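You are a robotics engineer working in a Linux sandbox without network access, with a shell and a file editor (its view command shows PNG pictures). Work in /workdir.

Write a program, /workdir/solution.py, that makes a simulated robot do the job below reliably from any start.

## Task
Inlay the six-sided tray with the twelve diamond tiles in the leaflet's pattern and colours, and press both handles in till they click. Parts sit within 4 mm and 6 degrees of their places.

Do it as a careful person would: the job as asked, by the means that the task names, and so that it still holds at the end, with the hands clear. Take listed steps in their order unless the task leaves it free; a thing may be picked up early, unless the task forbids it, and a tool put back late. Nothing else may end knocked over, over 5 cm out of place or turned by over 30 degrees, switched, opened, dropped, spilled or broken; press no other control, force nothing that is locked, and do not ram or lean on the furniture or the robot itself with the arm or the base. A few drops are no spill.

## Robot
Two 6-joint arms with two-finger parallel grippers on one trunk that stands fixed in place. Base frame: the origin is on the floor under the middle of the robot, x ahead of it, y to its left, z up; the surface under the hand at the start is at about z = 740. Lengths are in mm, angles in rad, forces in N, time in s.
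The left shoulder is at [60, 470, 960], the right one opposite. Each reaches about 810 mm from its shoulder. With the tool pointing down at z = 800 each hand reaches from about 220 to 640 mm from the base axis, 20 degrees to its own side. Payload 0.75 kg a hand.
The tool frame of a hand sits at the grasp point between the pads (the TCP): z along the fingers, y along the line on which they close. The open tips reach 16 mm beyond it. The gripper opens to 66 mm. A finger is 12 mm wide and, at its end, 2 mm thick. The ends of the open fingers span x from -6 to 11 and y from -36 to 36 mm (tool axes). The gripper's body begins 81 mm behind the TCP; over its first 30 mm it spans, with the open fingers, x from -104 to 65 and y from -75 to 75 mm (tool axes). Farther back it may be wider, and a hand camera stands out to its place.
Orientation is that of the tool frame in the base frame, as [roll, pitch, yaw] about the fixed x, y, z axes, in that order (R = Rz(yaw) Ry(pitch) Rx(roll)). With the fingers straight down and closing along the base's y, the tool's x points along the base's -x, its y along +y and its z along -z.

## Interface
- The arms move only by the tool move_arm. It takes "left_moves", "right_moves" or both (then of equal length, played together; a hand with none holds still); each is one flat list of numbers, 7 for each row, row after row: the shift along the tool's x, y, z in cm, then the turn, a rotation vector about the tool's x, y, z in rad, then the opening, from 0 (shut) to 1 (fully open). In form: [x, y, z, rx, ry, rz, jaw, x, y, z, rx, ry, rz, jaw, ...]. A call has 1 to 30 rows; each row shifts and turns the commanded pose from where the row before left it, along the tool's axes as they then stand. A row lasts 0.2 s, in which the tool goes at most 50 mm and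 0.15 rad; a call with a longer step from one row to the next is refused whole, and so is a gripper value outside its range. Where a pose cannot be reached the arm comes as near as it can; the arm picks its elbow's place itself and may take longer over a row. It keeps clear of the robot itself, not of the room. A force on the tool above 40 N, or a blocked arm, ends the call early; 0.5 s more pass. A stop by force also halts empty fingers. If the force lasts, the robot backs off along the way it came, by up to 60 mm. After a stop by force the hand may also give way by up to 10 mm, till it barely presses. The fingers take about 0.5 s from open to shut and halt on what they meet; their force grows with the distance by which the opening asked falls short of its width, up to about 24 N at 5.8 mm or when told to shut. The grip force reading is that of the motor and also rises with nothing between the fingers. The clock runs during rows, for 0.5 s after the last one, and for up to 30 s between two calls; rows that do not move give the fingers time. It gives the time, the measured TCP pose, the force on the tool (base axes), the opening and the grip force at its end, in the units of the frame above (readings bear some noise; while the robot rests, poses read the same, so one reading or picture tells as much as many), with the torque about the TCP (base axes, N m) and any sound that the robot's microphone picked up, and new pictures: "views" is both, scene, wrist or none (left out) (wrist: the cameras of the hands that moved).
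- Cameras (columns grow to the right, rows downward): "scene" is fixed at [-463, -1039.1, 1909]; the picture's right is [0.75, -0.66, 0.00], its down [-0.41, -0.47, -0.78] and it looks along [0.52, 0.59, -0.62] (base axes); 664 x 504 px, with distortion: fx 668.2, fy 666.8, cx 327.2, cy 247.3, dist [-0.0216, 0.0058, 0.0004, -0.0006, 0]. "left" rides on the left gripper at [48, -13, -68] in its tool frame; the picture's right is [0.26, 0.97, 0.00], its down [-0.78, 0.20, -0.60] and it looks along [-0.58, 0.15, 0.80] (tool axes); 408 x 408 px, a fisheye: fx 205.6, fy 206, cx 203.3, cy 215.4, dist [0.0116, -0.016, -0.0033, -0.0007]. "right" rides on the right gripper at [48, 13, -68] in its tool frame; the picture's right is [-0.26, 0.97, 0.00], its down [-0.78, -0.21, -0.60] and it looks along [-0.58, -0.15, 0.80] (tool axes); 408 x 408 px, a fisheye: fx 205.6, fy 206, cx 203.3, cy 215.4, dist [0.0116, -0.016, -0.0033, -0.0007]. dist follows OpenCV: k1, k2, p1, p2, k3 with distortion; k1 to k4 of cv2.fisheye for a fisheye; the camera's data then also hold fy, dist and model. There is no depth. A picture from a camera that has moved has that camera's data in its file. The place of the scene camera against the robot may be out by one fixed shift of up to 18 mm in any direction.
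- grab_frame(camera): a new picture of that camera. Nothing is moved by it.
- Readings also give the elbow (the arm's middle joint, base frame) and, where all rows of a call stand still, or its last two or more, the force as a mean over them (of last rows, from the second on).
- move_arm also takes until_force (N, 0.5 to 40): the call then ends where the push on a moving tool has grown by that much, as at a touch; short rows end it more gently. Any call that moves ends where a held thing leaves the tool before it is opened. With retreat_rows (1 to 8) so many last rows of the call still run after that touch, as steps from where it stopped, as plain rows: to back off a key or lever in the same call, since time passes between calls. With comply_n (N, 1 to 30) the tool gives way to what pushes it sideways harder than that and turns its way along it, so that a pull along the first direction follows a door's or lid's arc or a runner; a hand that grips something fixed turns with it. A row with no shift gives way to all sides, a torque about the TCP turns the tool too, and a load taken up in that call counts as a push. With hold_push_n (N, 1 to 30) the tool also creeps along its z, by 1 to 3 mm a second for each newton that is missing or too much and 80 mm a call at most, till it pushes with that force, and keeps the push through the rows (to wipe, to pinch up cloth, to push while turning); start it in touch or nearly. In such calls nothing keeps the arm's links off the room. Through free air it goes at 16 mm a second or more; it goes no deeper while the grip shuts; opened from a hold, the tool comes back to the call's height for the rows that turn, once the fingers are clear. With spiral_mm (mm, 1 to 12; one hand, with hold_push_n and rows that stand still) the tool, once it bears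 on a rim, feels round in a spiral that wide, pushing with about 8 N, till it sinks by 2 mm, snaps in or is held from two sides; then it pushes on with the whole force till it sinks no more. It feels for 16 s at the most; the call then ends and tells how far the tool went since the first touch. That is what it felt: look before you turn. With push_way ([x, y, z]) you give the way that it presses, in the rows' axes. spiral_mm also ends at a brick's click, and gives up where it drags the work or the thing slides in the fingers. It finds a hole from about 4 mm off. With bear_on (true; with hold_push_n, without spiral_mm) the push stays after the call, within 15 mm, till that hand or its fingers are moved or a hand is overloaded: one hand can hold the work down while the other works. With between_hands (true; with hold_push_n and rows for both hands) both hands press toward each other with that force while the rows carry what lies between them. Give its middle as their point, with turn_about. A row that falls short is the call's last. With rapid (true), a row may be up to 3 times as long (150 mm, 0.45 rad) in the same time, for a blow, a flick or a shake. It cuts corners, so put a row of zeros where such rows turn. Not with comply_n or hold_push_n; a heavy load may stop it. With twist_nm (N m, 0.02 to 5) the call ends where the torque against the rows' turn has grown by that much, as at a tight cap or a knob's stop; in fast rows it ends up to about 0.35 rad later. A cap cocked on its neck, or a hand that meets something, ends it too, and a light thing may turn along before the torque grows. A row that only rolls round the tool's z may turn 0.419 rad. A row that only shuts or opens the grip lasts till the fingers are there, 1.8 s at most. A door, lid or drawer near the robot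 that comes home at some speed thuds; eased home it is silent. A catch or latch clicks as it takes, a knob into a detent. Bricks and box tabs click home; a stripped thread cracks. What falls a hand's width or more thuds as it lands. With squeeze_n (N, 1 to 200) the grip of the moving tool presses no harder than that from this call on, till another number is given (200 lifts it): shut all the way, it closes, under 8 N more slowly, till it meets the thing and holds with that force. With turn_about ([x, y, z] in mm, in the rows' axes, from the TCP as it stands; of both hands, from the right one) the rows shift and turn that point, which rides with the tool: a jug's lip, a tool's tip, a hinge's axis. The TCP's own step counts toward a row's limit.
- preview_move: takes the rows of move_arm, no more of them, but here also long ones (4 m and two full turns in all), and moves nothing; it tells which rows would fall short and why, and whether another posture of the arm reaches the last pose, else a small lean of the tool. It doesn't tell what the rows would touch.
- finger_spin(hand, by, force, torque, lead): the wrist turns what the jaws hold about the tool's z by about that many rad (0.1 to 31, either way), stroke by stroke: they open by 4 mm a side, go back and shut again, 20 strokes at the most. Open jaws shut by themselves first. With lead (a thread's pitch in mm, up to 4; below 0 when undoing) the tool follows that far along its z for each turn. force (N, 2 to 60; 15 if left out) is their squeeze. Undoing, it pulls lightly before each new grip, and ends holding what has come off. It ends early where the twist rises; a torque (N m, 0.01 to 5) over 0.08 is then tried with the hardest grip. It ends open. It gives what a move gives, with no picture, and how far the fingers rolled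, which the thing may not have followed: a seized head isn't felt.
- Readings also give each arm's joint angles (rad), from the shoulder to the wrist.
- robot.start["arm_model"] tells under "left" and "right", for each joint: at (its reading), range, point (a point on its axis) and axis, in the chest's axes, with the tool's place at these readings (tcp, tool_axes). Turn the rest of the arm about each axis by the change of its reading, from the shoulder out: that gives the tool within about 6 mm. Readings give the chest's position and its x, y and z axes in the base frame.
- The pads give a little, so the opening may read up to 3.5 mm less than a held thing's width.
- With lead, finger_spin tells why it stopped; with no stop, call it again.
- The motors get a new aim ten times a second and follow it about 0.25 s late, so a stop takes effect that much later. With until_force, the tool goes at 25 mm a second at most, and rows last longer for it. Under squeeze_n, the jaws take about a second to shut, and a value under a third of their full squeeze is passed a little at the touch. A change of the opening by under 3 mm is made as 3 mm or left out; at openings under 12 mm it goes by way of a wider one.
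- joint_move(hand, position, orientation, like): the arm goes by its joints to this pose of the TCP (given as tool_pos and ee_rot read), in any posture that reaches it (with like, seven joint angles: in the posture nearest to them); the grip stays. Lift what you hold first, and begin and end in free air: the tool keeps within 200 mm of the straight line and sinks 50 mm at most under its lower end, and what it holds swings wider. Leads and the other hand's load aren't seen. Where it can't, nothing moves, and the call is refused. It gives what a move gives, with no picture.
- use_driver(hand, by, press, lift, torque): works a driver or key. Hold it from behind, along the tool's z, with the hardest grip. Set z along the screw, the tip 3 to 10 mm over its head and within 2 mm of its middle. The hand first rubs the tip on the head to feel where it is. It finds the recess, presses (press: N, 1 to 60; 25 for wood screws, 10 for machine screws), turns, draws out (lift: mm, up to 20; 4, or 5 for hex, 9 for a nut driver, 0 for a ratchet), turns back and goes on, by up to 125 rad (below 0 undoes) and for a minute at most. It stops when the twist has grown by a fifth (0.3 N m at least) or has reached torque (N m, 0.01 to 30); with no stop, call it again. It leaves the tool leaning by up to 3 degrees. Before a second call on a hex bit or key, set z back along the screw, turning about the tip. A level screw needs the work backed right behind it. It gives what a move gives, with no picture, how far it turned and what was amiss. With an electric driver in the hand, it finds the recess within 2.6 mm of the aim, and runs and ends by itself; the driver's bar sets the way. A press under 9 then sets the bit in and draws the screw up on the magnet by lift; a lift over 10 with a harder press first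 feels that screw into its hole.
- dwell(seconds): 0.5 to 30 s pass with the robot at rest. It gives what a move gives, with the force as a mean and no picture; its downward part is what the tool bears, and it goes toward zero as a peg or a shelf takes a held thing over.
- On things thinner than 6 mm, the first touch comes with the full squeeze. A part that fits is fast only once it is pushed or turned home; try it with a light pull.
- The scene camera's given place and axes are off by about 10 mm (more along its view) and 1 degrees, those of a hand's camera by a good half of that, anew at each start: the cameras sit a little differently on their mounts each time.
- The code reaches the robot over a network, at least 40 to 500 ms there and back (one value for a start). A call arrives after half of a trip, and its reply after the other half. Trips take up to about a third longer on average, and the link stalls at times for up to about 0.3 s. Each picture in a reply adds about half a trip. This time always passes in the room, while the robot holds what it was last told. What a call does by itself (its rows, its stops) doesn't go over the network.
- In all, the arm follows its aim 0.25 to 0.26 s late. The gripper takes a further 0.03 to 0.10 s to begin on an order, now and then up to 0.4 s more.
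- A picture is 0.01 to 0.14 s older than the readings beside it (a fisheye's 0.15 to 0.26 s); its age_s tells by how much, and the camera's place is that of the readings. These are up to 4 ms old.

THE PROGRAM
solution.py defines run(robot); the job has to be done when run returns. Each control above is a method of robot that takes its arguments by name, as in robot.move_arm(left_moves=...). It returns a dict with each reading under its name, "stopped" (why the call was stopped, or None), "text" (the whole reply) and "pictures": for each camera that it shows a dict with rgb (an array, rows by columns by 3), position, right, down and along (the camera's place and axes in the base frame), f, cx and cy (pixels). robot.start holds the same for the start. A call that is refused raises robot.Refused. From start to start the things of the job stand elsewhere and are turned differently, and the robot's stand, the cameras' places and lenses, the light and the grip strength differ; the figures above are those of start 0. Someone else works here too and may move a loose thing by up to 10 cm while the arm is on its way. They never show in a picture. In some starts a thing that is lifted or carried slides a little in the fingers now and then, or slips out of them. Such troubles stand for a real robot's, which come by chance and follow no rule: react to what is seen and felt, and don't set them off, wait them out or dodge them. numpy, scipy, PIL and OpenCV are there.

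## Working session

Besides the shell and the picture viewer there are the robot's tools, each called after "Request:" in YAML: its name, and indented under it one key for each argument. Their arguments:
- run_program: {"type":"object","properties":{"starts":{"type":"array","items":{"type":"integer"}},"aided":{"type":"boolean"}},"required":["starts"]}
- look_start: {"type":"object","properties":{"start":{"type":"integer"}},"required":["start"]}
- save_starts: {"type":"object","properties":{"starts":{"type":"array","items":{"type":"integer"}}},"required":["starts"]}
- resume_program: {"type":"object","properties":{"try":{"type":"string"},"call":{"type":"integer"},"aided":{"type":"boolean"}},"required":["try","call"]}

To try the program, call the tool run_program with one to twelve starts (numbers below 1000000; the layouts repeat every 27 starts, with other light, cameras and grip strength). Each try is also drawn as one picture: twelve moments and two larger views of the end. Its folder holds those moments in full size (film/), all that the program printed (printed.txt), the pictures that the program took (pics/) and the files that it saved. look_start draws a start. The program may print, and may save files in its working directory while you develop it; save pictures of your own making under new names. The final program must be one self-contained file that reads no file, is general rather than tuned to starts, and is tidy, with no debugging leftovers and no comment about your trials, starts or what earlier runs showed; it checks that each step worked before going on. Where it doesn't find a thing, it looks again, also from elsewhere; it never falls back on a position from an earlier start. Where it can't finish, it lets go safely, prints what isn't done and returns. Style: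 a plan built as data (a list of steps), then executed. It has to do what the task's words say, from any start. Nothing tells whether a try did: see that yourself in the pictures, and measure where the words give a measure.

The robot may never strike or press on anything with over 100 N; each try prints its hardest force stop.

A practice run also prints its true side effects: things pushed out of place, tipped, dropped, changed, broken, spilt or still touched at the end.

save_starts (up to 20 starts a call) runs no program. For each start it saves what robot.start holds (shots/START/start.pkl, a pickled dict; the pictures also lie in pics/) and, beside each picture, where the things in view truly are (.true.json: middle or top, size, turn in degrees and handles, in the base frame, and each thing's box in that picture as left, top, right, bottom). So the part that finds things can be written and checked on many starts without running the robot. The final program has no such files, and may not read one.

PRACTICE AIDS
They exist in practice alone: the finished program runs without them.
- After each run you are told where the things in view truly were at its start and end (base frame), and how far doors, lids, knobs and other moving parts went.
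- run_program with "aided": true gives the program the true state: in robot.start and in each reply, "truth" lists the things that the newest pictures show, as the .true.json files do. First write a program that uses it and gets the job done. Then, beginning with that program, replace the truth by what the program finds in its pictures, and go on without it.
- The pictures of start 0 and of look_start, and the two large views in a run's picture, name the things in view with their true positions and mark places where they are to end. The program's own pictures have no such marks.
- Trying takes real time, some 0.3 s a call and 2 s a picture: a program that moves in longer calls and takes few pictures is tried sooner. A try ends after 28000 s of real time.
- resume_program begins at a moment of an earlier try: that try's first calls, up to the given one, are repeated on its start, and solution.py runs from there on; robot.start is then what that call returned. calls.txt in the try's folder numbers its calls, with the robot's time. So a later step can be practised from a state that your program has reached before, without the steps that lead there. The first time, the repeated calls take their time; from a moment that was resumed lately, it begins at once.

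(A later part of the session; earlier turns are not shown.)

Request:
run_program:
  starts: [121,122,123,124,125,126,138,139,143,132,133,135]
  aided: true

```text
start 121: the program ran to its end; ended at 1423 s after 607 calls; force stops 0; side effects: none; picture: runs/038_start121/film.png
truly, at the start (base frame, mm): cream diamond tile middle [350.0, 307.0, 761.0], turned -86.0 degrees; cream diamond tile middle [558.0, -193.0, 761.0], turned -105.0 degrees; cream diamond tile middle [448.0, 427.0, 761.0], turned -88.0 degrees; cream diamond tile middle [448.0, -277.0, 761.0], turned -93.0 degrees; green diamond tile middle [438.0, -157.0, 761.0], turned -95.0 degrees; green diamond tile middle [541.0, 336.0, 761.0], turned -85.0 degrees; green diamond tile middle [543.0, -357.0, 761.0], turned 97.0 degrees; green diamond tile middle [328.0, 483.0, 761.0], turned -114.0 degrees; blue diamond tile middle [560.0, 489.0, 761.0], turned 89.0 degrees; blue diamond tile middle [350.0, -157.0, 761.0], turned -93.0 degrees; blue diamond tile middle [438.0, 307.0, 761.0], turned -86.0 degrees; blue diamond tile middle [360.0, -277.0, 761.0], turned -95.0 degrees; brass handle middle [659.0, 374.0, 757.0], turned 0.0 degrees; brass handle middle [713.0, -263.0, 747.0], turned 7.0 degrees; six-sided tray middle [495.0, 75.0, 765.0], turned -90.0 degrees; inlay carrying board middle [475.0, 75.0, 753.0], turned -90.0 degrees
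truly, at the end (base frame, mm): cream diamond tile middle [578.0, 75.0, 769.0], turned 91.0 degrees; cream diamond tile middle [496.0, 26.0, 769.0], turned -90.0 degrees; cream diamond tile middle [409.0, 74.0, 769.0], turned 90.0 degrees; cream diamond tile middle [495.0, 124.0, 769.0], turned -90.0 degrees; green diamond tile middle [537.0, 2.0, 769.0], turned -150.0 degrees; green diamond tile middle [452.0, 148.0, 769.0], turned -150.0 degrees; green diamond tile middle [453.0, 49.0, 769.0], turned -150.0 degrees; green diamond tile middle [537.0, 100.0, 769.0], turned 31.0 degrees; blue diamond tile middle [452.0, 1.0, 769.0], turned -30.0 degrees; blue diamond tile middle [537.0, 50.0, 769.0], turned -30.0 degrees; blue diamond tile middle [536.0, 148.0, 769.0], turned -30.0 degrees; blue diamond tile middle [452.0, 100.0, 769.0], turned 151.0 degrees; brass handle middle [493.0, 199.0, 789.0], turned 90.0 degrees; brass handle middle [495.0, -50.0, 789.0], turned 90.0 degrees
press the left handle in: a move was stopped: stopped in row 8 (right hand): the held thing left the tool; the commanded pose is now the measured one
DONE []

start 122: the program ran to its end; ended at 1362 s after 625 calls; force stops 0; side effects: none; picture: runs/038_start122/film.png
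truly, at the start (base frame, mm): cream diamond tile middle [307.0, 197.0, 761.0], turned -57.0 degrees; cream diamond tile middle [526.0, -257.0, 761.0], turned -95.0 degrees; cream diamond tile middle [448.0, 327.0, 761.0], turned -88.0 degrees; cream diamond tile middle [448.0, -377.0, 761.0], turned -93.0 degrees; green diamond tile middle [438.0, -257.0, 761.0], turned -95.0 degrees; green diamond tile middle [526.0, 207.0, 761.0], turned -88.0 degrees; green diamond tile middle [536.0, -377.0, 761.0], turned -93.0 degrees; green diamond tile middle [341.0, 325.0, 761.0], turned 174.0 degrees; blue diamond tile middle [536.0, 327.0, 761.0], turned -88.0 degrees; blue diamond tile middle [350.0, -257.0, 761.0], turned -93.0 degrees; blue diamond tile middle [438.0, 207.0, 761.0], turned -86.0 degrees; blue diamond tile middle [350.0, -464.0, 758.0], turned 38.0 degrees; brass handle middle [679.0, 383.0, 747.0], turned 176.0 degrees; brass handle middle [658.0, -317.0, 758.0], turned 7.0 degrees; six-sided tray middle [495.0, -25.0, 765.0], turned -90.0 degrees; inlay carrying board middle [475.0, -25.0, 753.0], turned -90.0 degrees
truly, at the end (base frame, mm): cream diamond tile middle [497.0, -74.0, 769.0], turned 90.0 degrees; cream diamond tile middle [580.0, -25.0, 769.0], turned -90.0 degrees; cream diamond tile middle [497.0, 24.0, 769.0], turned 90.0 degrees; cream diamond tile middle [411.0, -25.0, 769.0], turned 90.0 degrees; green diamond tile middle [539.0, -98.0, 769.0], turned 30.0 degrees; green diamond tile middle [454.0, -51.0, 769.0], turned -150.0 degrees; green diamond tile middle [539.0, -1.0, 769.0], turned 31.0 degrees; green diamond tile middle [454.0, 48.0, 769.0], turned -150.0 degrees; blue diamond tile middle [453.0, 0.0, 769.0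], turned 150.0 degrees; blue diamond tile middle [454.0, -98.0, 769.0], turned -30.0 degrees; blue diamond tile middle [538.0, 48.0, 769.0], turned -30.0 degrees; blue diamond tile middle [538.0, -50.0, 769.0], turned 150.0 degrees; brass handle middle [496.0, 99.0, 789.0], turned 90.0 degrees; brass handle middle [496.0, -149.0, 789.0], turned -90.0 degrees
press the right handle in: the handle has turned too far in the fingers
DONE []

start 123: the program ran to its end; ended at 1332 s after 618 calls; force stops 0; side effects: none; picture: runs/038_start123/film.png
truly, at the start (base frame, mm): cream diamond tile middle [350.0, 307.0, 761.0], turned -86.0 degrees; cream diamond tile middle [460.0, -371.0, 755.0], turned -177.0 degrees; cream diamond tile middle [441.0, 465.0, 761.0], turned -96.0 degrees; cream diamond tile middle [306.0, -180.0, 761.0], turned 118.0 degrees; green diamond tile middle [438.0, -157.0, 761.0], turned -95.0 degrees; green diamond tile middle [526.0, 290.0, 761.0], turned 109.0 degrees; green diamond tile middle [580.0, -342.0, 761.0], turned -27.0 degrees; green diamond tile middle [330.0, 421.0, 761.0], turned 84.0 degrees; blue diamond tile middle [534.0, 500.0, 761.0], turned -62.0 degrees; blue diamond tile middle [557.0, -172.0, 761.0], turned -87.0 degrees; blue diamond tile middle [438.0, 307.0, 761.0], turned -86.0 degrees; blue diamond tile middle [330.0, -321.0, 761.0], turned 48.0 degrees; brass handle middle [667.0, 372.0, 754.0], turned -3.0 degrees; brass handle middle [645.0, -212.0, 758.0], turned -68.0 degrees; six-sided tray middle [495.0, 75.0, 765.0], turned -90.0 degrees; inlay carrying board middle [475.0, 75.0, 753.0], turned -90.0 degrees
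truly, at the end (base frame, mm): cream diamond tile middle [579.0, 76.0, 769.0], turned 90.0 degrees; cream diamond tile middle [495.0, 26.0, 769.0], turned 90.0 degrees; cream diamond tile middle [409.0, 74.0, 769.0], turned 90.0 degrees; cream diamond tile middle [495.0, 124.0, 769.0], turned 90.0 degrees; green diamond tile middle [537.0, 2.0, 769.0], turned -150.0 degrees; green diamond tile middle [451.0, 148.0, 769.0], turned -150.0 degrees; green diamond tile middle [452.0, 50.0, 769.0], turned 29.0 degrees; green diamond tile middle [537.0, 100.0, 769.0], turned -150.0 degrees; blue diamond tile middle [536.0, 148.0, 769.0], turned 150.0 degrees; blue diamond tile middle [452.0, 99.0, 769.0], turned -30.0 degrees; blue diamond tile middle [453.0, 1.0, 769.0], turned -29.0 degrees; blue diamond tile middle [537.0, 52.0, 769.0], turned 150.0 degrees; brass handle middle [493.0, 199.0, 789.0], turned 91.0 degrees; brass handle middle [495.0, -49.0, 789.0], turned -89.0 degrees
press the left handle in: the handle has turned too far in the fingers
DONE []

start 124: the program ran to its end; ended at 1373 s after 620 calls; force stops 0; side effects: none; picture: runs/038_start124/film.png
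truly, at the start (base frame, mm): cream diamond tile middle [350.0, 307.0, 761.0], turned -86.0 degrees; cream diamond tile middle [561.0, -110.0, 761.0], turned -173.0 degrees; cream diamond tile middle [448.0, 427.0, 761.0], turned -88.0 degrees; cream diamond tile middle [448.0, -277.0, 761.0], turned -93.0 degrees; green diamond tile middle [438.0, -157.0, 761.0], turned -95.0 degrees; green diamond tile middle [312.0, 185.0, 761.0], turned 79.0 degrees; green diamond tile middle [536.0, -277.0, 761.0], turned -93.0 degrees; green diamond tile middle [309.0, 431.0, 761.0], turned 56.0 degrees; blue diamond tile middle [646.0, 494.0, 761.0], turned -138.0 degrees; blue diamond tile middle [350.0, -157.0, 761.0], turned -93.0 degrees; blue diamond tile middle [447.0, 305.0, 761.0], turned 169.0 degrees; blue diamond tile middle [360.0, -277.0, 761.0], turned -95.0 degrees; brass handle middle [677.0, 372.0, 747.0], turned 179.0 degrees; brass handle middle [436.0, -367.0, 753.0], turned -91.0 degrees; six-sided tray middle [495.0, 75.0, 765.0], turned -90.0 degrees; inlay carrying board middle [475.0, 75.0, 753.0], turned -90.0 degrees
truly, at the end (base frame, mm): cream diamond tile middle [579.0, 75.0, 769.0], turned 90.0 degrees; cream diamond tile middle [496.0, 26.0, 769.0], turned -90.0 degrees; cream diamond tile middle [410.0, 74.0, 769.0], turned 90.0 degrees; cream diamond tile middle [495.0, 124.0, 769.0], turned 90.0 degrees; green diamond tile middle [537.0, 2.0, 769.0], turned -150.0 degrees; green diamond tile middle [452.0, 148.0, 769.0], turned 30.0 degrees; green diamond tile middle [454.0, 49.0, 769.0], turned 30.0 degrees; green diamond tile middle [537.0, 100.0, 769.0], turned -150.0 degrees; blue diamond tile middle [453.0, 1.0, 769.0],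 turned 150.0 degrees; blue diamond tile middle [538.0, 51.0, 769.0], turned -30.0 degrees; blue diamond tile middle [537.0, 148.0, 769.0], turned -30.0 degrees; blue diamond tile middle [453.0, 99.0, 769.0], turned 150.0 degrees; brass handle middle [495.0, -50.0, 789.0], turned -90.0 degrees; brass handle middle [494.0, 199.0, 789.0], turned 90.0 degrees
lay the tile at -90 degrees: the tile does not lie flat in its slot
DONE []

start 125: the program ran to its end; ended at 1463 s after 638 calls; force stops 0; side effects: none; picture: runs/038_start125/film.png
truly, at the start (base frame, mm): cream diamond tile middle [310.0, 94.0, 761.0], turned -79.0 degrees; cream diamond tile middle [526.0, -307.0, 761.0], turned -95.0 degrees; cream diamond tile middle [448.0, 277.0, 761.0], turned -88.0 degrees; cream diamond tile middle [448.0, -427.0, 761.0], turned -93.0 degrees; green diamond tile middle [438.0, -307.0, 761.0], turned -95.0 degrees; green diamond tile middle [526.0, 157.0, 761.0], turned -88.0 degrees; green diamond tile middle [536.0, -427.0, 761.0], turned -93.0 degrees; green diamond tile middle [318.0, 219.0, 761.0], turned -101.0 degrees; blue diamond tile middle [536.0, 277.0, 761.0], turned -88.0 degrees; blue diamond tile middle [326.0, -296.0, 761.0], turned 45.0 degrees; blue diamond tile middle [428.0, 144.0, 761.0], turned 114.0 degrees; blue diamond tile middle [355.0, -491.0, 761.0], turned 77.0 degrees; brass handle middle [691.0, 207.0, 747.0], turned 171.0 degrees; brass handle middle [660.0, -369.0, 756.0], turned 8.0 degrees; six-sided tray middle [495.0, -75.0, 765.0], turned -90.0 degrees; inlay carrying board middle [475.0, -75.0, 753.0], turned -90.0 degrees
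truly, at the end (base frame, mm): cream diamond tile middle [496.0, -27.0, 769.0], turned -90.0 degrees; cream diamond tile middle [410.0, -76.0, 769.0], turned -90.0 degrees; cream diamond tile middle [496.0, -125.0, 769.0], turned 90.0 degrees; cream diamond tile middle [579.0, -75.0, 769.0], turned 90.0 degrees; green diamond tile middle [452.0, -2.0, 769.0], turned -150.0 degrees; green diamond tile middle [453.0, -101.0, 769.0], turned -149.0 degrees; green diamond tile middle [537.0, -148.0, 769.0], turned 30.0 degrees; green diamond tile middle [538.0, -51.0, 769.0], turned 30.0 degrees; blue diamond tile middle [452.0, -50.0, 769.0], turned 150.0 degrees; blue diamond tile middle [453.0, -149.0, 769.0], turned 151.0 degrees; blue diamond tile middle [537.0, -2.0, 769.0], turned 150.0 degrees; blue diamond tile middle [537.0, -100.0, 769.0], turned -30.0 degrees; brass handle middle [494.0, 49.0, 789.0], turned 90.0 degrees; brass handle middle [495.0, -200.0, 789.0], turned -90.0 degrees
lay the tile at -150 degrees: a move was stopped: stopped in row 9 (left hand): the held thing left the tool; the commanded pose is now the measured one
press the left handle in: a move was stopped: stopped in row 8 (left hand): the held thing left the tool; the commanded pose is now the measured one
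DONE []

start 126: the program ran to its end; ended at 1080 s after 514 calls; force stops 0; side effects: none; picture: runs/038_start126/film.png
truly, at the start (base frame, mm): cream diamond tile middle [333.0, 200.0, 761.0], turned 85.0 degrees; cream diamond tile middle [564.0, -235.0, 761.0], turned -34.0 degrees; cream diamond tile middle [448.0, 327.0, 761.0], turned -88.0 degrees; cream diamond tile middle [448.0, -377.0, 761.0], turned -93.0 degrees; green diamond tile middle [438.0, -257.0, 761.0], turned -95.0 degrees; green diamond tile middle [536.0, 161.0, 761.0], turned 175.0 degrees; green diamond tile middle [536.0, -377.0, 761.0], turned -93.0 degrees; green diamond tile middle [315.0, 392.0, 761.0], turned 87.0 degrees; blue diamond tile middle [536.0, 327.0, 761.0], turned -88.0 degrees; blue diamond tile middle [350.0, -257.0, 761.0], turned -93.0 degrees; blue diamond tile middle [438.0, 207.0, 761.0], turned -86.0 degrees; blue diamond tile middle [360.0, -377.0, 761.0], turned -95.0 degrees; brass handle middle [657.0, 305.0, 756.0], turned 1.0 degrees; brass handle middle [634.0, -404.0, 761.0], turned 69.0 degrees; six-sided tray middle [495.0, -25.0, 765.0], turned -90.0 degrees; inlay carrying board middle [475.0, -25.0, 753.0], turned -90.0 degrees
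truly, at the end (base frame, mm): cream diamond tile middle [496.0, -75.0, 769.0], turned -89.0 degrees; cream diamond tile middle [580.0, -25.0, 769.0], turned 90.0 degrees; cream diamond tile middle [496.0, 23.0, 769.0], turned 89.0 degrees; cream diamond tile middle [410.0, -26.0, 769.0], turned 90.0 degrees; green diamond tile middle [538.0, -98.0, 769.0], turned 31.0 degrees; green diamond tile middle [453.0, 47.0, 769.0], turned -150.0 degrees; green diamond tile middle [538.0, -1.0, 769.0], turned 30.0 degrees; green diamond tile middle [453.0, -49.0, 769.0], turned 30.0 degrees; blue diamond tile middle [453.0, -1.0, 769.0], turned 150.0 degrees; blue diamond tile middle [453.0, -99.0, 769.0], turned -30.0 degrees; blue diamond tile middle [537.0, 47.0, 769.0], turned -31.0 degrees; blue diamond tile middle [538.0, -49.0, 769.0], turned 150.0 degrees; brass handle middle [495.0, -150.0, 789.0], turned -90.0 degrees; brass handle middle [495.0, 99.0, 789.0], turned 90.0 degrees
DONE []

start 138: the program ran to its end; ended at 1522 s after 691 calls; force stops 0; side effects: none; picture: runs/038_start138/film.png
truly, at the start (base frame, mm): cream diamond tile middle [418.0, 305.0, 761.0], turned 122.0 degrees; cream diamond tile middle [626.0, -157.0, 761.0], turned -95.0 degrees; cream diamond tile middle [548.0, 427.0, 761.0], turned -88.0 degrees; cream diamond tile middle [544.0, -300.0, 761.0], turned 79.0 degrees; green diamond tile middle [551.0, -131.0, 761.0], turned 90.0 degrees; green diamond tile middle [626.0, 307.0, 761.0], turned -88.0 degrees; green diamond tile middle [622.0, -307.0, 761.0], turned 89.0 degrees; green diamond tile middle [460.0, 427.0, 761.0], turned -86.0 degrees; blue diamond tile middle [636.0, 427.0,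 761.0], turned -88.0 degrees; blue diamond tile middle [435.0, -144.0, 761.0], turned 83.0 degrees; blue diamond tile middle [538.0, 307.0, 761.0], turned -86.0 degrees; blue diamond tile middle [460.0, -277.0, 761.0], turned -95.0 degrees; brass handle middle [710.0, 405.0, 781.0], turned 0.0 degrees; brass handle middle [756.0, -218.0, 758.0], turned 2.0 degrees; inlay carrying board middle [575.0, 75.0, 753.0], turned -90.0 degrees; six-sided tray middle [595.0, 75.0, 765.0], turned -90.0 degrees
truly, at the end (base frame, mm): cream diamond tile middle [684.0, 72.0, 769.0], turned -90.0 degrees; cream diamond tile middle [601.0, 24.0, 769.0], turned -90.0 degrees; cream diamond tile middle [518.0, 71.0, 769.0], turned 90.0 degrees; cream diamond tile middle [601.0, 120.0, 769.0], turned 90.0 degrees; green diamond tile middle [560.0, 48.0, 769.0], turned 30.0 degrees; green diamond tile middle [559.0, 144.0, 769.0], turned -150.0 degrees; green diamond tile middle [642.0, -1.0, 769.0], turned -150.0 degrees; green diamond tile middle [643.0, 97.0, 769.0], turned 30.0 degrees; blue diamond tile middle [642.0, 49.0, 769.0], turned 150.0 degrees; blue diamond tile middle [560.0, 0.0, 769.0], turned 150.0 degrees; blue diamond tile middle [642.0, 145.0, 769.0], turned 150.0 degrees; blue diamond tile middle [560.0, 96.0, 769.0], turned 150.0 degrees; brass handle middle [602.0, 196.0, 789.0], turned -90.0 degrees; brass handle middle [603.0, -53.0, 789.0], turned -90.0 degrees
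bring the tray within reach: a hand has come down on something
DONE []

start 139: the program ran to its end; ended at 455 s after 216 calls; force stops 0; side effects: none; picture: runs/038_start139/film.png
truly, at the start (base frame, mm): cream diamond tile middle [450.0, 257.0, 761.0], turned -86.0 degrees; cream diamond tile middle [632.0, -190.0, 761.0], turned 88.0 degrees; cream diamond tile middle [548.0, 377.0, 761.0], turned -88.0 degrees; cream diamond tile middle [548.0, -327.0, 761.0], turned -93.0 degrees; green diamond tile middle [538.0, -207.0, 761.0], turned -95.0 degrees; green diamond tile middle [626.0, 257.0, 761.0], turned -88.0 degrees; green diamond tile middle [636.0, -327.0, 761.0], turned -93.0 degrees; green diamond tile middle [453.0, 416.0, 761.0], turned -98.0 degrees; blue diamond tile middle [636.0, 377.0, 761.0], turned -88.0 degrees; blue diamond tile middle [450.0, -207.0, 761.0], turned -93.0 degrees; blue diamond tile middle [540.0, 245.0, 761.0], turned 85.0 degrees; blue diamond tile middle [448.0, -417.0, 756.0], turned -19.0 degrees; brass handle middle [676.0, 395.0, 770.0], turned 48.0 degrees; brass handle middle [695.0, -459.0, 747.0], turned -87.0 degrees; inlay carrying board middle [575.0, 25.0, 753.0], turned -90.0 degrees; six-sided tray middle [595.0, 25.0, 765.0], turned -90.0 degrees
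truly, at the end (base frame, mm): cream diamond tile middle [450.0, 257.0, 761.0], turned -86.0 degrees; cream diamond tile middle [632.0, -190.0, 761.0], turned 88.0 degrees; cream diamond tile middle [548.0, 377.0, 761.0], turned -88.0 degrees; cream diamond tile middle [548.0, -327.0, 761.0], turned -93.0 degrees; green diamond tile middle [538.0, -207.0, 761.0], turned -95.0 degrees; green diamond tile middle [626.0, 257.0, 761.0], turned -88.0 degrees; green diamond tile middle [636.0, -327.0, 761.0], turned -93.0 degrees; green diamond tile middle [453.0, 416.0, 761.0], turned -98.0 degrees; blue diamond tile middle [636.0, 377.0, 761.0], turned -88.0 degrees; blue diamond tile middle [450.0, -207.0, 761.0], turned -93.0 degrees; blue diamond tile middle [540.0, 245.0, 761.0], turned 85.0 degrees; blue diamond tile middle [448.0, -417.0, 756.0], turned -19.0 degrees; brass handle middle [676.0, 395.0, 770.0], turned 48.0 degrees; brass handle middle [695.0, -459.0, 747.0], turned -87.0 degrees; six-sided tray middle [595.0, 25.0, 765.0], turned -90.0 degrees; inlay carrying board middle [575.0, 25.0, 753.0], turned -90.0 degrees
find the tray and read the leaflet: the tray was not found
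find the tray and read the leaflet: the tray was not found
find the tray and read the leaflet: the tray was not found
find the tray and read the leaflet: the tray was not found
find the tray and read the leaflet: the tray was not found
find the tray and read the leaflet: the tray was not found
find the tray and read the leaflet: the tray was not found
find the tray and read the leaflet: the tray was not found
find the tray and read the leaflet: the tray was not found
UNDONE ['find the tray and read the leaflet']

start 143: the program ran to its end; ended at 1750 s after 721 calls; force stops 0; side effects: none; picture: runs/038_start143/film.png
truly, at the start (base frame, mm): cream diamond tile middle [422.0, 341.0, 761.0], turned 74.0 degrees; cream diamond tile middle [661.0, -122.0, 761.0], turned 162.0 degrees; cream diamond tile middle [548.0, 427.0, 761.0], turned -88.0 degrees; cream diamond tile middle [540.0, -275.0, 761.0], turned 83.0 degrees; green diamond tile middle [538.0, -157.0, 761.0], turned -95.0 degrees; green diamond tile middle [626.0, 307.0, 761.0], turned -88.0 degrees; green diamond tile middle [648.0, -246.0, 761.0], turned -147.0 degrees; green diamond tile middle [443.0, 473.0, 761.0], turned -52.0 degrees; blue diamond tile middle [656.0, 498.0, 761.0], turned 87.0 degrees; blue diamond tile middle [434.0, -156.0, 761.0], turned 164.0 degrees; blue diamond tile middle [538.0, 307.0, 761.0], turned -86.0 degrees; blue diamond tile middle [430.0, -283.0, 761.0], turned -121.0 degrees; brass handle middle [680.0, 292.0, 762.0], turned 176.0 degrees; brass handle middle [757.0, -264.0, 756.0], turned 3.0 degrees; inlay carrying board middle [575.0, 75.0, 753.0], turned -90.0 degrees; six-sided tray middle [595.0, 75.0, 765.0], turned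 -90.0 degrees
truly, at the end (base frame, mm): cream diamond tile middle [682.0, 73.0, 769.0], turned -89.0 degrees; cream diamond tile middle [600.0, 24.0, 769.0], turned -89.0 degrees; cream diamond tile middle [516.0, 70.0, 769.0], turned 91.0 degrees; cream diamond tile middle [599.0, 120.0, 769.0], turned 91.0 degrees; green diamond tile middle [641.0, -1.0, 769.0], turned -149.0 degrees; green diamond tile middle [640.0, 97.0, 769.0], turned -149.0 degrees; green diamond tile middle [558.0, 47.0, 769.0], turned -149.0 degrees; green diamond tile middle [557.0, 143.0, 769.0], turned 31.0 degrees; blue diamond tile middle [559.0, -1.0, 769.0], turned -29.0 degrees; blue diamond tile middle [640.0, 49.0, 769.0], turned 151.0 degrees; blue diamond tile middle [639.0, 146.0, 769.0], turned -29.0 degrees; blue diamond tile middle [557.0, 95.0, 769.0], turned -30.0 degrees; brass handle middle [599.0, 196.0, 789.0], turned 91.0 degrees; brass handle middle [603.0, -53.0, 789.0], turned -89.0 degrees
DONE []

start 132: the program ran to its end; ended at 1381 s after 693 calls; force stops 0; side effects: none; picture: runs/038_start132/film.png
truly, at the start (base frame, mm): cream diamond tile middle [409.0, 155.0, 761.0], turned -99.0 degrees; cream diamond tile middle [626.0, -257.0, 761.0], turned -95.0 degrees; cream diamond tile middle [548.0, 327.0, 761.0], turned -88.0 degrees; cream diamond tile middle [548.0, -377.0, 761.0], turned -93.0 degrees; green diamond tile middle [538.0, -257.0, 761.0], turned -95.0 degrees; green diamond tile middle [626.0, 207.0, 761.0], turned -88.0 degrees; green diamond tile middle [636.0, -377.0, 761.0], turned -93.0 degrees; green diamond tile middle [455.0, 410.0, 760.0], turned -102.0 degrees; blue diamond tile middle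 [636.0, 327.0, 761.0], turned -88.0 degrees; blue diamond tile middle [428.0, -234.0, 761.0], turned -114.0 degrees; blue diamond tile middle [538.0, 207.0, 761.0], turned -86.0 degrees; blue diamond tile middle [439.0, -418.0, 761.0], turned -41.0 degrees; brass handle middle [710.0, 305.0, 781.0], turned 0.0 degrees; brass handle middle [727.0, -415.0, 762.0], turned -63.0 degrees; inlay carrying board middle [575.0, -25.0, 753.0], turned -90.0 degrees; six-sided tray middle [595.0, -25.0, 765.0], turned -90.0 degrees
truly, at the end (base frame, mm): cream diamond tile middle [600.0, -68.0, 769.0], turned -89.0 degrees; cream diamond tile middle [683.0, -20.0, 769.0], turned -89.0 degrees; cream diamond tile middle [599.0, 27.0, 769.0], turned 91.0 degrees; cream diamond tile middle [517.0, -22.0, 769.0], turned 91.0 degrees; green diamond tile middle [641.0, -93.0, 769.0], turned 31.0 degrees; green diamond tile middle [558.0, -45.0, 769.0], turned -149.0 degrees; green diamond tile middle [641.0, 4.0, 769.0], turned 31.0 degrees; green diamond tile middle [557.0, 51.0, 769.0], turned 31.0 degrees; blue diamond tile middle [558.0, 3.0, 769.0], turned 151.0 degrees; blue diamond tile middle [559.0, -93.0, 769.0], turned -29.0 degrees; blue diamond tile middle [639.0, 53.0, 769.0], turned -29.0 degrees; blue diamond tile middle [641.0, -44.0, 769.0], turned 151.0 degrees; brass handle middle [600.0, 104.0, 789.0], turned -90.0 degrees; brass handle middle [603.0, -145.0, 789.0], turned -89.0 degrees
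DONE []

start 133: the program ran to its end; ended at 1633 s after 779 calls; force stops 0; side effects: none; picture: runs/038_start133/film.png
truly, at the start (base frame, mm): cream diamond tile middle [368.0, 178.0, 761.0], turned -39.0 degrees; cream diamond tile middle [643.0, -281.0, 761.0], turned -28.0 degrees; cream diamond tile middle [366.0, 2.0, 761.0], turned 98.0 degrees; cream diamond tile middle [475.0, -489.0, 761.0], turned 10.0 degrees; green diamond tile middle [483.0, -364.0, 761.0], turned -90.0 degrees; green diamond tile middle [500.0, 313.0, 761.0], turned -67.0 degrees; green diamond tile middle [595.0, -493.0, 761.0], turned -108.0 degrees; green diamond tile middle [374.0, 346.0, 761.0], turned 74.0 degrees; blue diamond tile middle [586.0, 142.0, 761.0], turned 102.0 degrees; blue diamond tile middle [358.0, -281.0, 761.0], turned -71.0 degrees; blue diamond tile middle [479.0, 140.0, 761.0], turned -107.0 degrees; blue diamond tile middle [366.0, -434.0, 761.0], turned 66.0 degrees; brass handle middle [687.0, 343.0, 753.0], turned 52.0 degrees; brass handle middle [692.0, -510.0, 753.0], turned -31.0 degrees; inlay carrying board middle [525.0, -75.0, 753.0], turned -90.0 degrees; six-sided tray middle [545.0, -75.0, 765.0], turned -90.0 degrees
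truly, at the end (base frame, mm): cream diamond tile middle [551.0, -121.0, 769.0], turned 90.0 degrees; cream diamond tile middle [634.0, -73.0, 769.0], turned 90.0 degrees; cream diamond tile middle [551.0, -25.0, 769.0], turned 90.0 degrees; cream diamond tile middle [468.0, -73.0, 769.0], turned -90.0 degrees; green diamond tile middle [510.0, -1.0, 769.0], turned -150.0 degrees; green diamond tile middle [592.0, -49.0, 769.0], turned 30.0 degrees; green diamond tile middle [592.0, -146.0, 769.0], turned 30.0 degrees; green diamond tile middle [510.0, -97.0, 769.0], turned -150.0 degrees; blue diamond tile middle [510.0, -49.0, 769.0], turned 150.0 degrees; blue diamond tile middle [510.0, -145.0, 769.0], turned 150.0 degrees; blue diamond tile middle [592.0, -1.0, 769.0], turned 150.0 degrees; blue diamond tile middle [593.0, -97.0, 769.0], turned 150.0 degrees; brass handle middle [553.0, 52.0, 789.0], turned 91.0 degrees; brass handle middle [553.0, -197.0, 789.0], turned -89.0 degrees
press the left handle in: the handle has turned too far in the fingers
press the right handle in: the handle has turned too far in the fingers
empty the hands: a move was stopped: stopped in row 4 (right hand): the held thing left the tool; the commanded pose is now the measured one
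DONE []

start 135: the program ran to its end; ended at 2166 s after 848 calls; force stops 0; side effects: none; picture: runs/038_start135/film.png
truly, at the start (base frame, mm): cream diamond tile middle [373.0, 282.0, 761.0], turned -39.0 degrees; cream diamond tile middle [622.0, -187.0, 761.0], turned 108.0 degrees; cream diamond tile middle [498.0, 377.0, 761.0], turned -88.0 degrees; cream diamond tile middle [498.0, -327.0, 761.0], turned -93.0 degrees; green diamond tile middle [488.0, -207.0, 761.0], turned -95.0 degrees; green diamond tile middle [576.0, 257.0, 761.0], turned -88.0 degrees; green diamond tile middle [601.0, -372.0, 761.0], turned 160.0 degrees; green diamond tile middle [378.0, 438.0, 761.0], turned -128.0 degrees; blue diamond tile middle [586.0, 377.0, 761.0], turned -88.0 degrees; blue diamond tile middle [394.0, -186.0, 761.0], turned 77.0 degrees; blue diamond tile middle [488.0, 257.0, 761.0], turned -86.0 degrees; blue diamond tile middle [381.0, -381.0, 761.0], turned 27.0 degrees; brass handle middle [698.0, 417.0, 762.0], turned -156.0 degrees; brass handle middle [714.0, -334.0, 753.0], turned 0.0 degrees; six-sided tray middle [545.0, 25.0, 765.0], turned -90.0 degrees; inlay carrying board middle [525.0, 25.0, 753.0], turned -90.0 degrees
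truly, at the end (base frame, mm): cream diamond tile middle [635.0, 24.0, 769.0], turned 89.0 degrees; cream diamond tile middle [553.0, 72.0, 769.0], turned 89.0 degrees; cream diamond tile middle [469.0, 25.0, 769.0], turned 89.0 degrees; cream diamond tile middle [552.0, -24.0, 769.0], turned 89.0 degrees; green diamond tile middle [592.0, -49.0, 769.0], turned -151.0 degrees; green diamond tile middle [512.0, 97.0, 769.0], turned -151.0 degrees; green diamond tile middle [511.0, 1.0, 769.0], turned -151.0 degrees; green diamond tile middle [594.0, 48.0, 769.0], turned 29.0 degrees; blue diamond tile middle [594.0, 97.0, 769.0], turned 149.0 degrees; blue diamond tile middle [510.0, -47.0, 769.0], turned 149.0 degrees; blue diamond tile middle [593.0, 0.0, 769.0], turned 149.0 degrees; blue diamond tile middle [511.0, 49.0, 769.0], turned -31.0 degrees; brass handle middle [555.0, 149.0, 789.0], turned 89.0 degrees; brass handle middle [553.0, -100.0, 789.0], turned -90.0 degrees
press the right handle in: the handle has turned too far in the fingers
press the right handle in: the handle has turned too far in the fingers
press the right handle in: the handle cannot be made out in the fingers
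DONE []
```

```bash
cd /workdir && ls && cut -c1-160 runs/038_start139/log.txt | head -60 && ls runs/038_start139 | head -30
```

```text
__pycache__
an1.py
an2.py
an3.py
an4.py
an5.py
an6.py
an7.py
an8.py
build.sh
collect.py
core.py
core_old.py
data.py
dbg.py
dev.py
devsolution.py
ed.py
exp_handle.py
fake.py
final_035.py
fix1.py
fix2.py
lib.py
m1.py
mont.py
pics
plot.py
runs
rv.py
shots
show.py
show_old.py
solution.py
src
src_v25
src_v27
src_v30
src_v34
src_v37
st.py
start0
t1.py
t10.py
t11.py
t12.py
t13.py
t14.py
t15.py
t16.py
t17.py
t18.py
t19.py
t2.py
t20.py
t21.py
t22.py
t23.py
t24.py
t25.py
t26.py
t27.py
t28.py
t29.py
t3.py
t30.py
t31.py
t32.py
t33.py
t4.py
t5.py
t6.py
t7.py
t8.py
t9.py
tidy1.py
tr.py
tr2.py
v
vw.py
z.py
zoom.py
0 > get_ready 
12  < fit_mount  = fit(0.6,4.0,1.4 y0.2 t0.4) 303/306 
12  < spot_tray  = [(586.6,32.9,740.7 y3.5 t0.2) 0.64] 
24  < fit_mount  = fit(-11.0,-3.8,9.1 y-0.3 t0.2) 289/306 
24  < spot_tray  = [(584.7,5.6,747.7 y1.7 t0.8) 0.70] 
24  > find_tray  R
29   < spot_tray  = [(585.0,14.5,746.6 y1.9 t0.3) 0.79] 
29    tray view6 306 314 [  4.1  13.4 -11.5] [-2.06  1.72  0.01]
29  < find_tray  = view6 
34   tray view7 218 219 [-0.4 -2.2 -1.5] [-0.23  0.15 -0.22]
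34  > find_tray  L
44   < spot_tray  = [(587.3,15.9,755.4 y4.6 t2.1) 0.71] 
44    tray view8 168 263 [  3.2 -11.5  -8.6] [-3.    3.52  4.01]
47   < spot_tray  = [(592.1,32.6,764.1 y0.6 t3.6) 0.81] 
47    tray view9 197 289 [ 5.6  1.6 -4. ] [0.34 0.27 0.24]
51   < spot_tray  = [(595.2,28.0,758.0 y-1.7 t3.8) 0.80] 
51  ! find_tray Trouble('the tray was not found')
51 ! get_ready Trouble('the tray was not found')
51 > empty_hands 
51 > get_ready 
63  < fit_mount  = fit(0.6,4.0,1.4 y0.2 t0.3) 304/306 
63  < spot_tray  = [(600.6,31.7,756.1 y-0.9 t1.5) 0.67] 
75  < fit_mount  = fit(-11.0,-3.8,9.1 y-0.3 t0.1) 299/306 
75  < spot_tray  = [(616.1,16.9,745.2 y1.2 t4.4) 0.70] 
75  > find_tray  R
80   < spot_tray  = [(605.3,13.9,757.1 y0.8 t3.3) 0.80] 
80    tray view17 290 298 [-6.7 -1.4  1.2] [ 0.07 -0.08 -0.36]
80  < find_tray  = view17 
84   tray view18 229 229 [-0.7  0.3 -0.6] [-0.05  0.08 -0.08]
84  > find_tray  L
93   < spot_tray  = [(590.8,15.2,765.5 y-1.5 t1.2) 0.65] 
93    tray view19 174 274 [-2.3 -4.7  3.4] [-0.6   0.4  -0.56]
97   < spot_tray  = [(600.4,23.1,763.7 y0.9 t2.5) 0.83] 
97    tray view20 200 298 [ 1.1  1.8 -1.7] [0.33 0.02 0.11]
102   < spot_tray  = [(619.0,24.6,748.4 y-2.2 t5.4) 0.72] 
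102  ! find_tray Trouble('the tray was not found')
102 ! get_ready Trouble('the tray was not found')
102 > empty_hands 
102 > get_ready 
113  < fit_mount  = fit(0.6,4.0,1.4 y0.2 t0.3) 302/306 
113  < spot_tray  = [(605.0,28.3,754.1 y-0.2 t1.9) 0.66] 
125  < fit_mount  = fit(-11.0,-3.8,9.1 y-0.2 t0.2) 300/306 
125  < spot_tray  = [(610.9,13.4,753.9 y2.4 t2.9) 0.70] 
125  > find_tray  R
130   < spot_tray  = [(609.5,13.8,756.8 y0.6 t2.6) 0.80] 
130    tray view28 298 304 [-0.   0.9  0.7] [ 0.06  0.09 -1.92]
130  < find_tray  = view28 
134   tray view29 229 230 [-0.4  0.5 -0.3] [ 0.    0.11 -0.01]
134  > find_tray  L
143   < spot_tray  = [(594.0,12.6,759.0 y0.2 t1.9) 0.68] 
143    tray view30 184 279 [-1.2 -2.   2.2] [-0.31  0.12 -0.22]
147   < spot_tray  = [(597.8,21.1,767.6 y-1.9 t1.5) 0.82] 
147    tray view31 196 297 [ 0.9  0.9 -1.2] [ 0.17 -0.06  0.03]
152   < spot_tray  = [(624.7,16.7,744.8 y1.0 t2.4) 0.70] 
152    tray view32 256 376 [-3.3  3.3 -0.6] [-0.17 -0.39 -0.29]
152  ! find_tray Trouble('the tray was not found')
152 ! get_ready Trouble('the tray was not found')
152 > empty_hands 
152 > get_ready 
163  < fit_mount  = fit(0.6,4.0,1.4 y0.3 t0.4) 304/306 
calls.txt
film
film.png
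lagrec.pkl
log.txt
pics
printed.txt
solution.py
views
views.pkl
```

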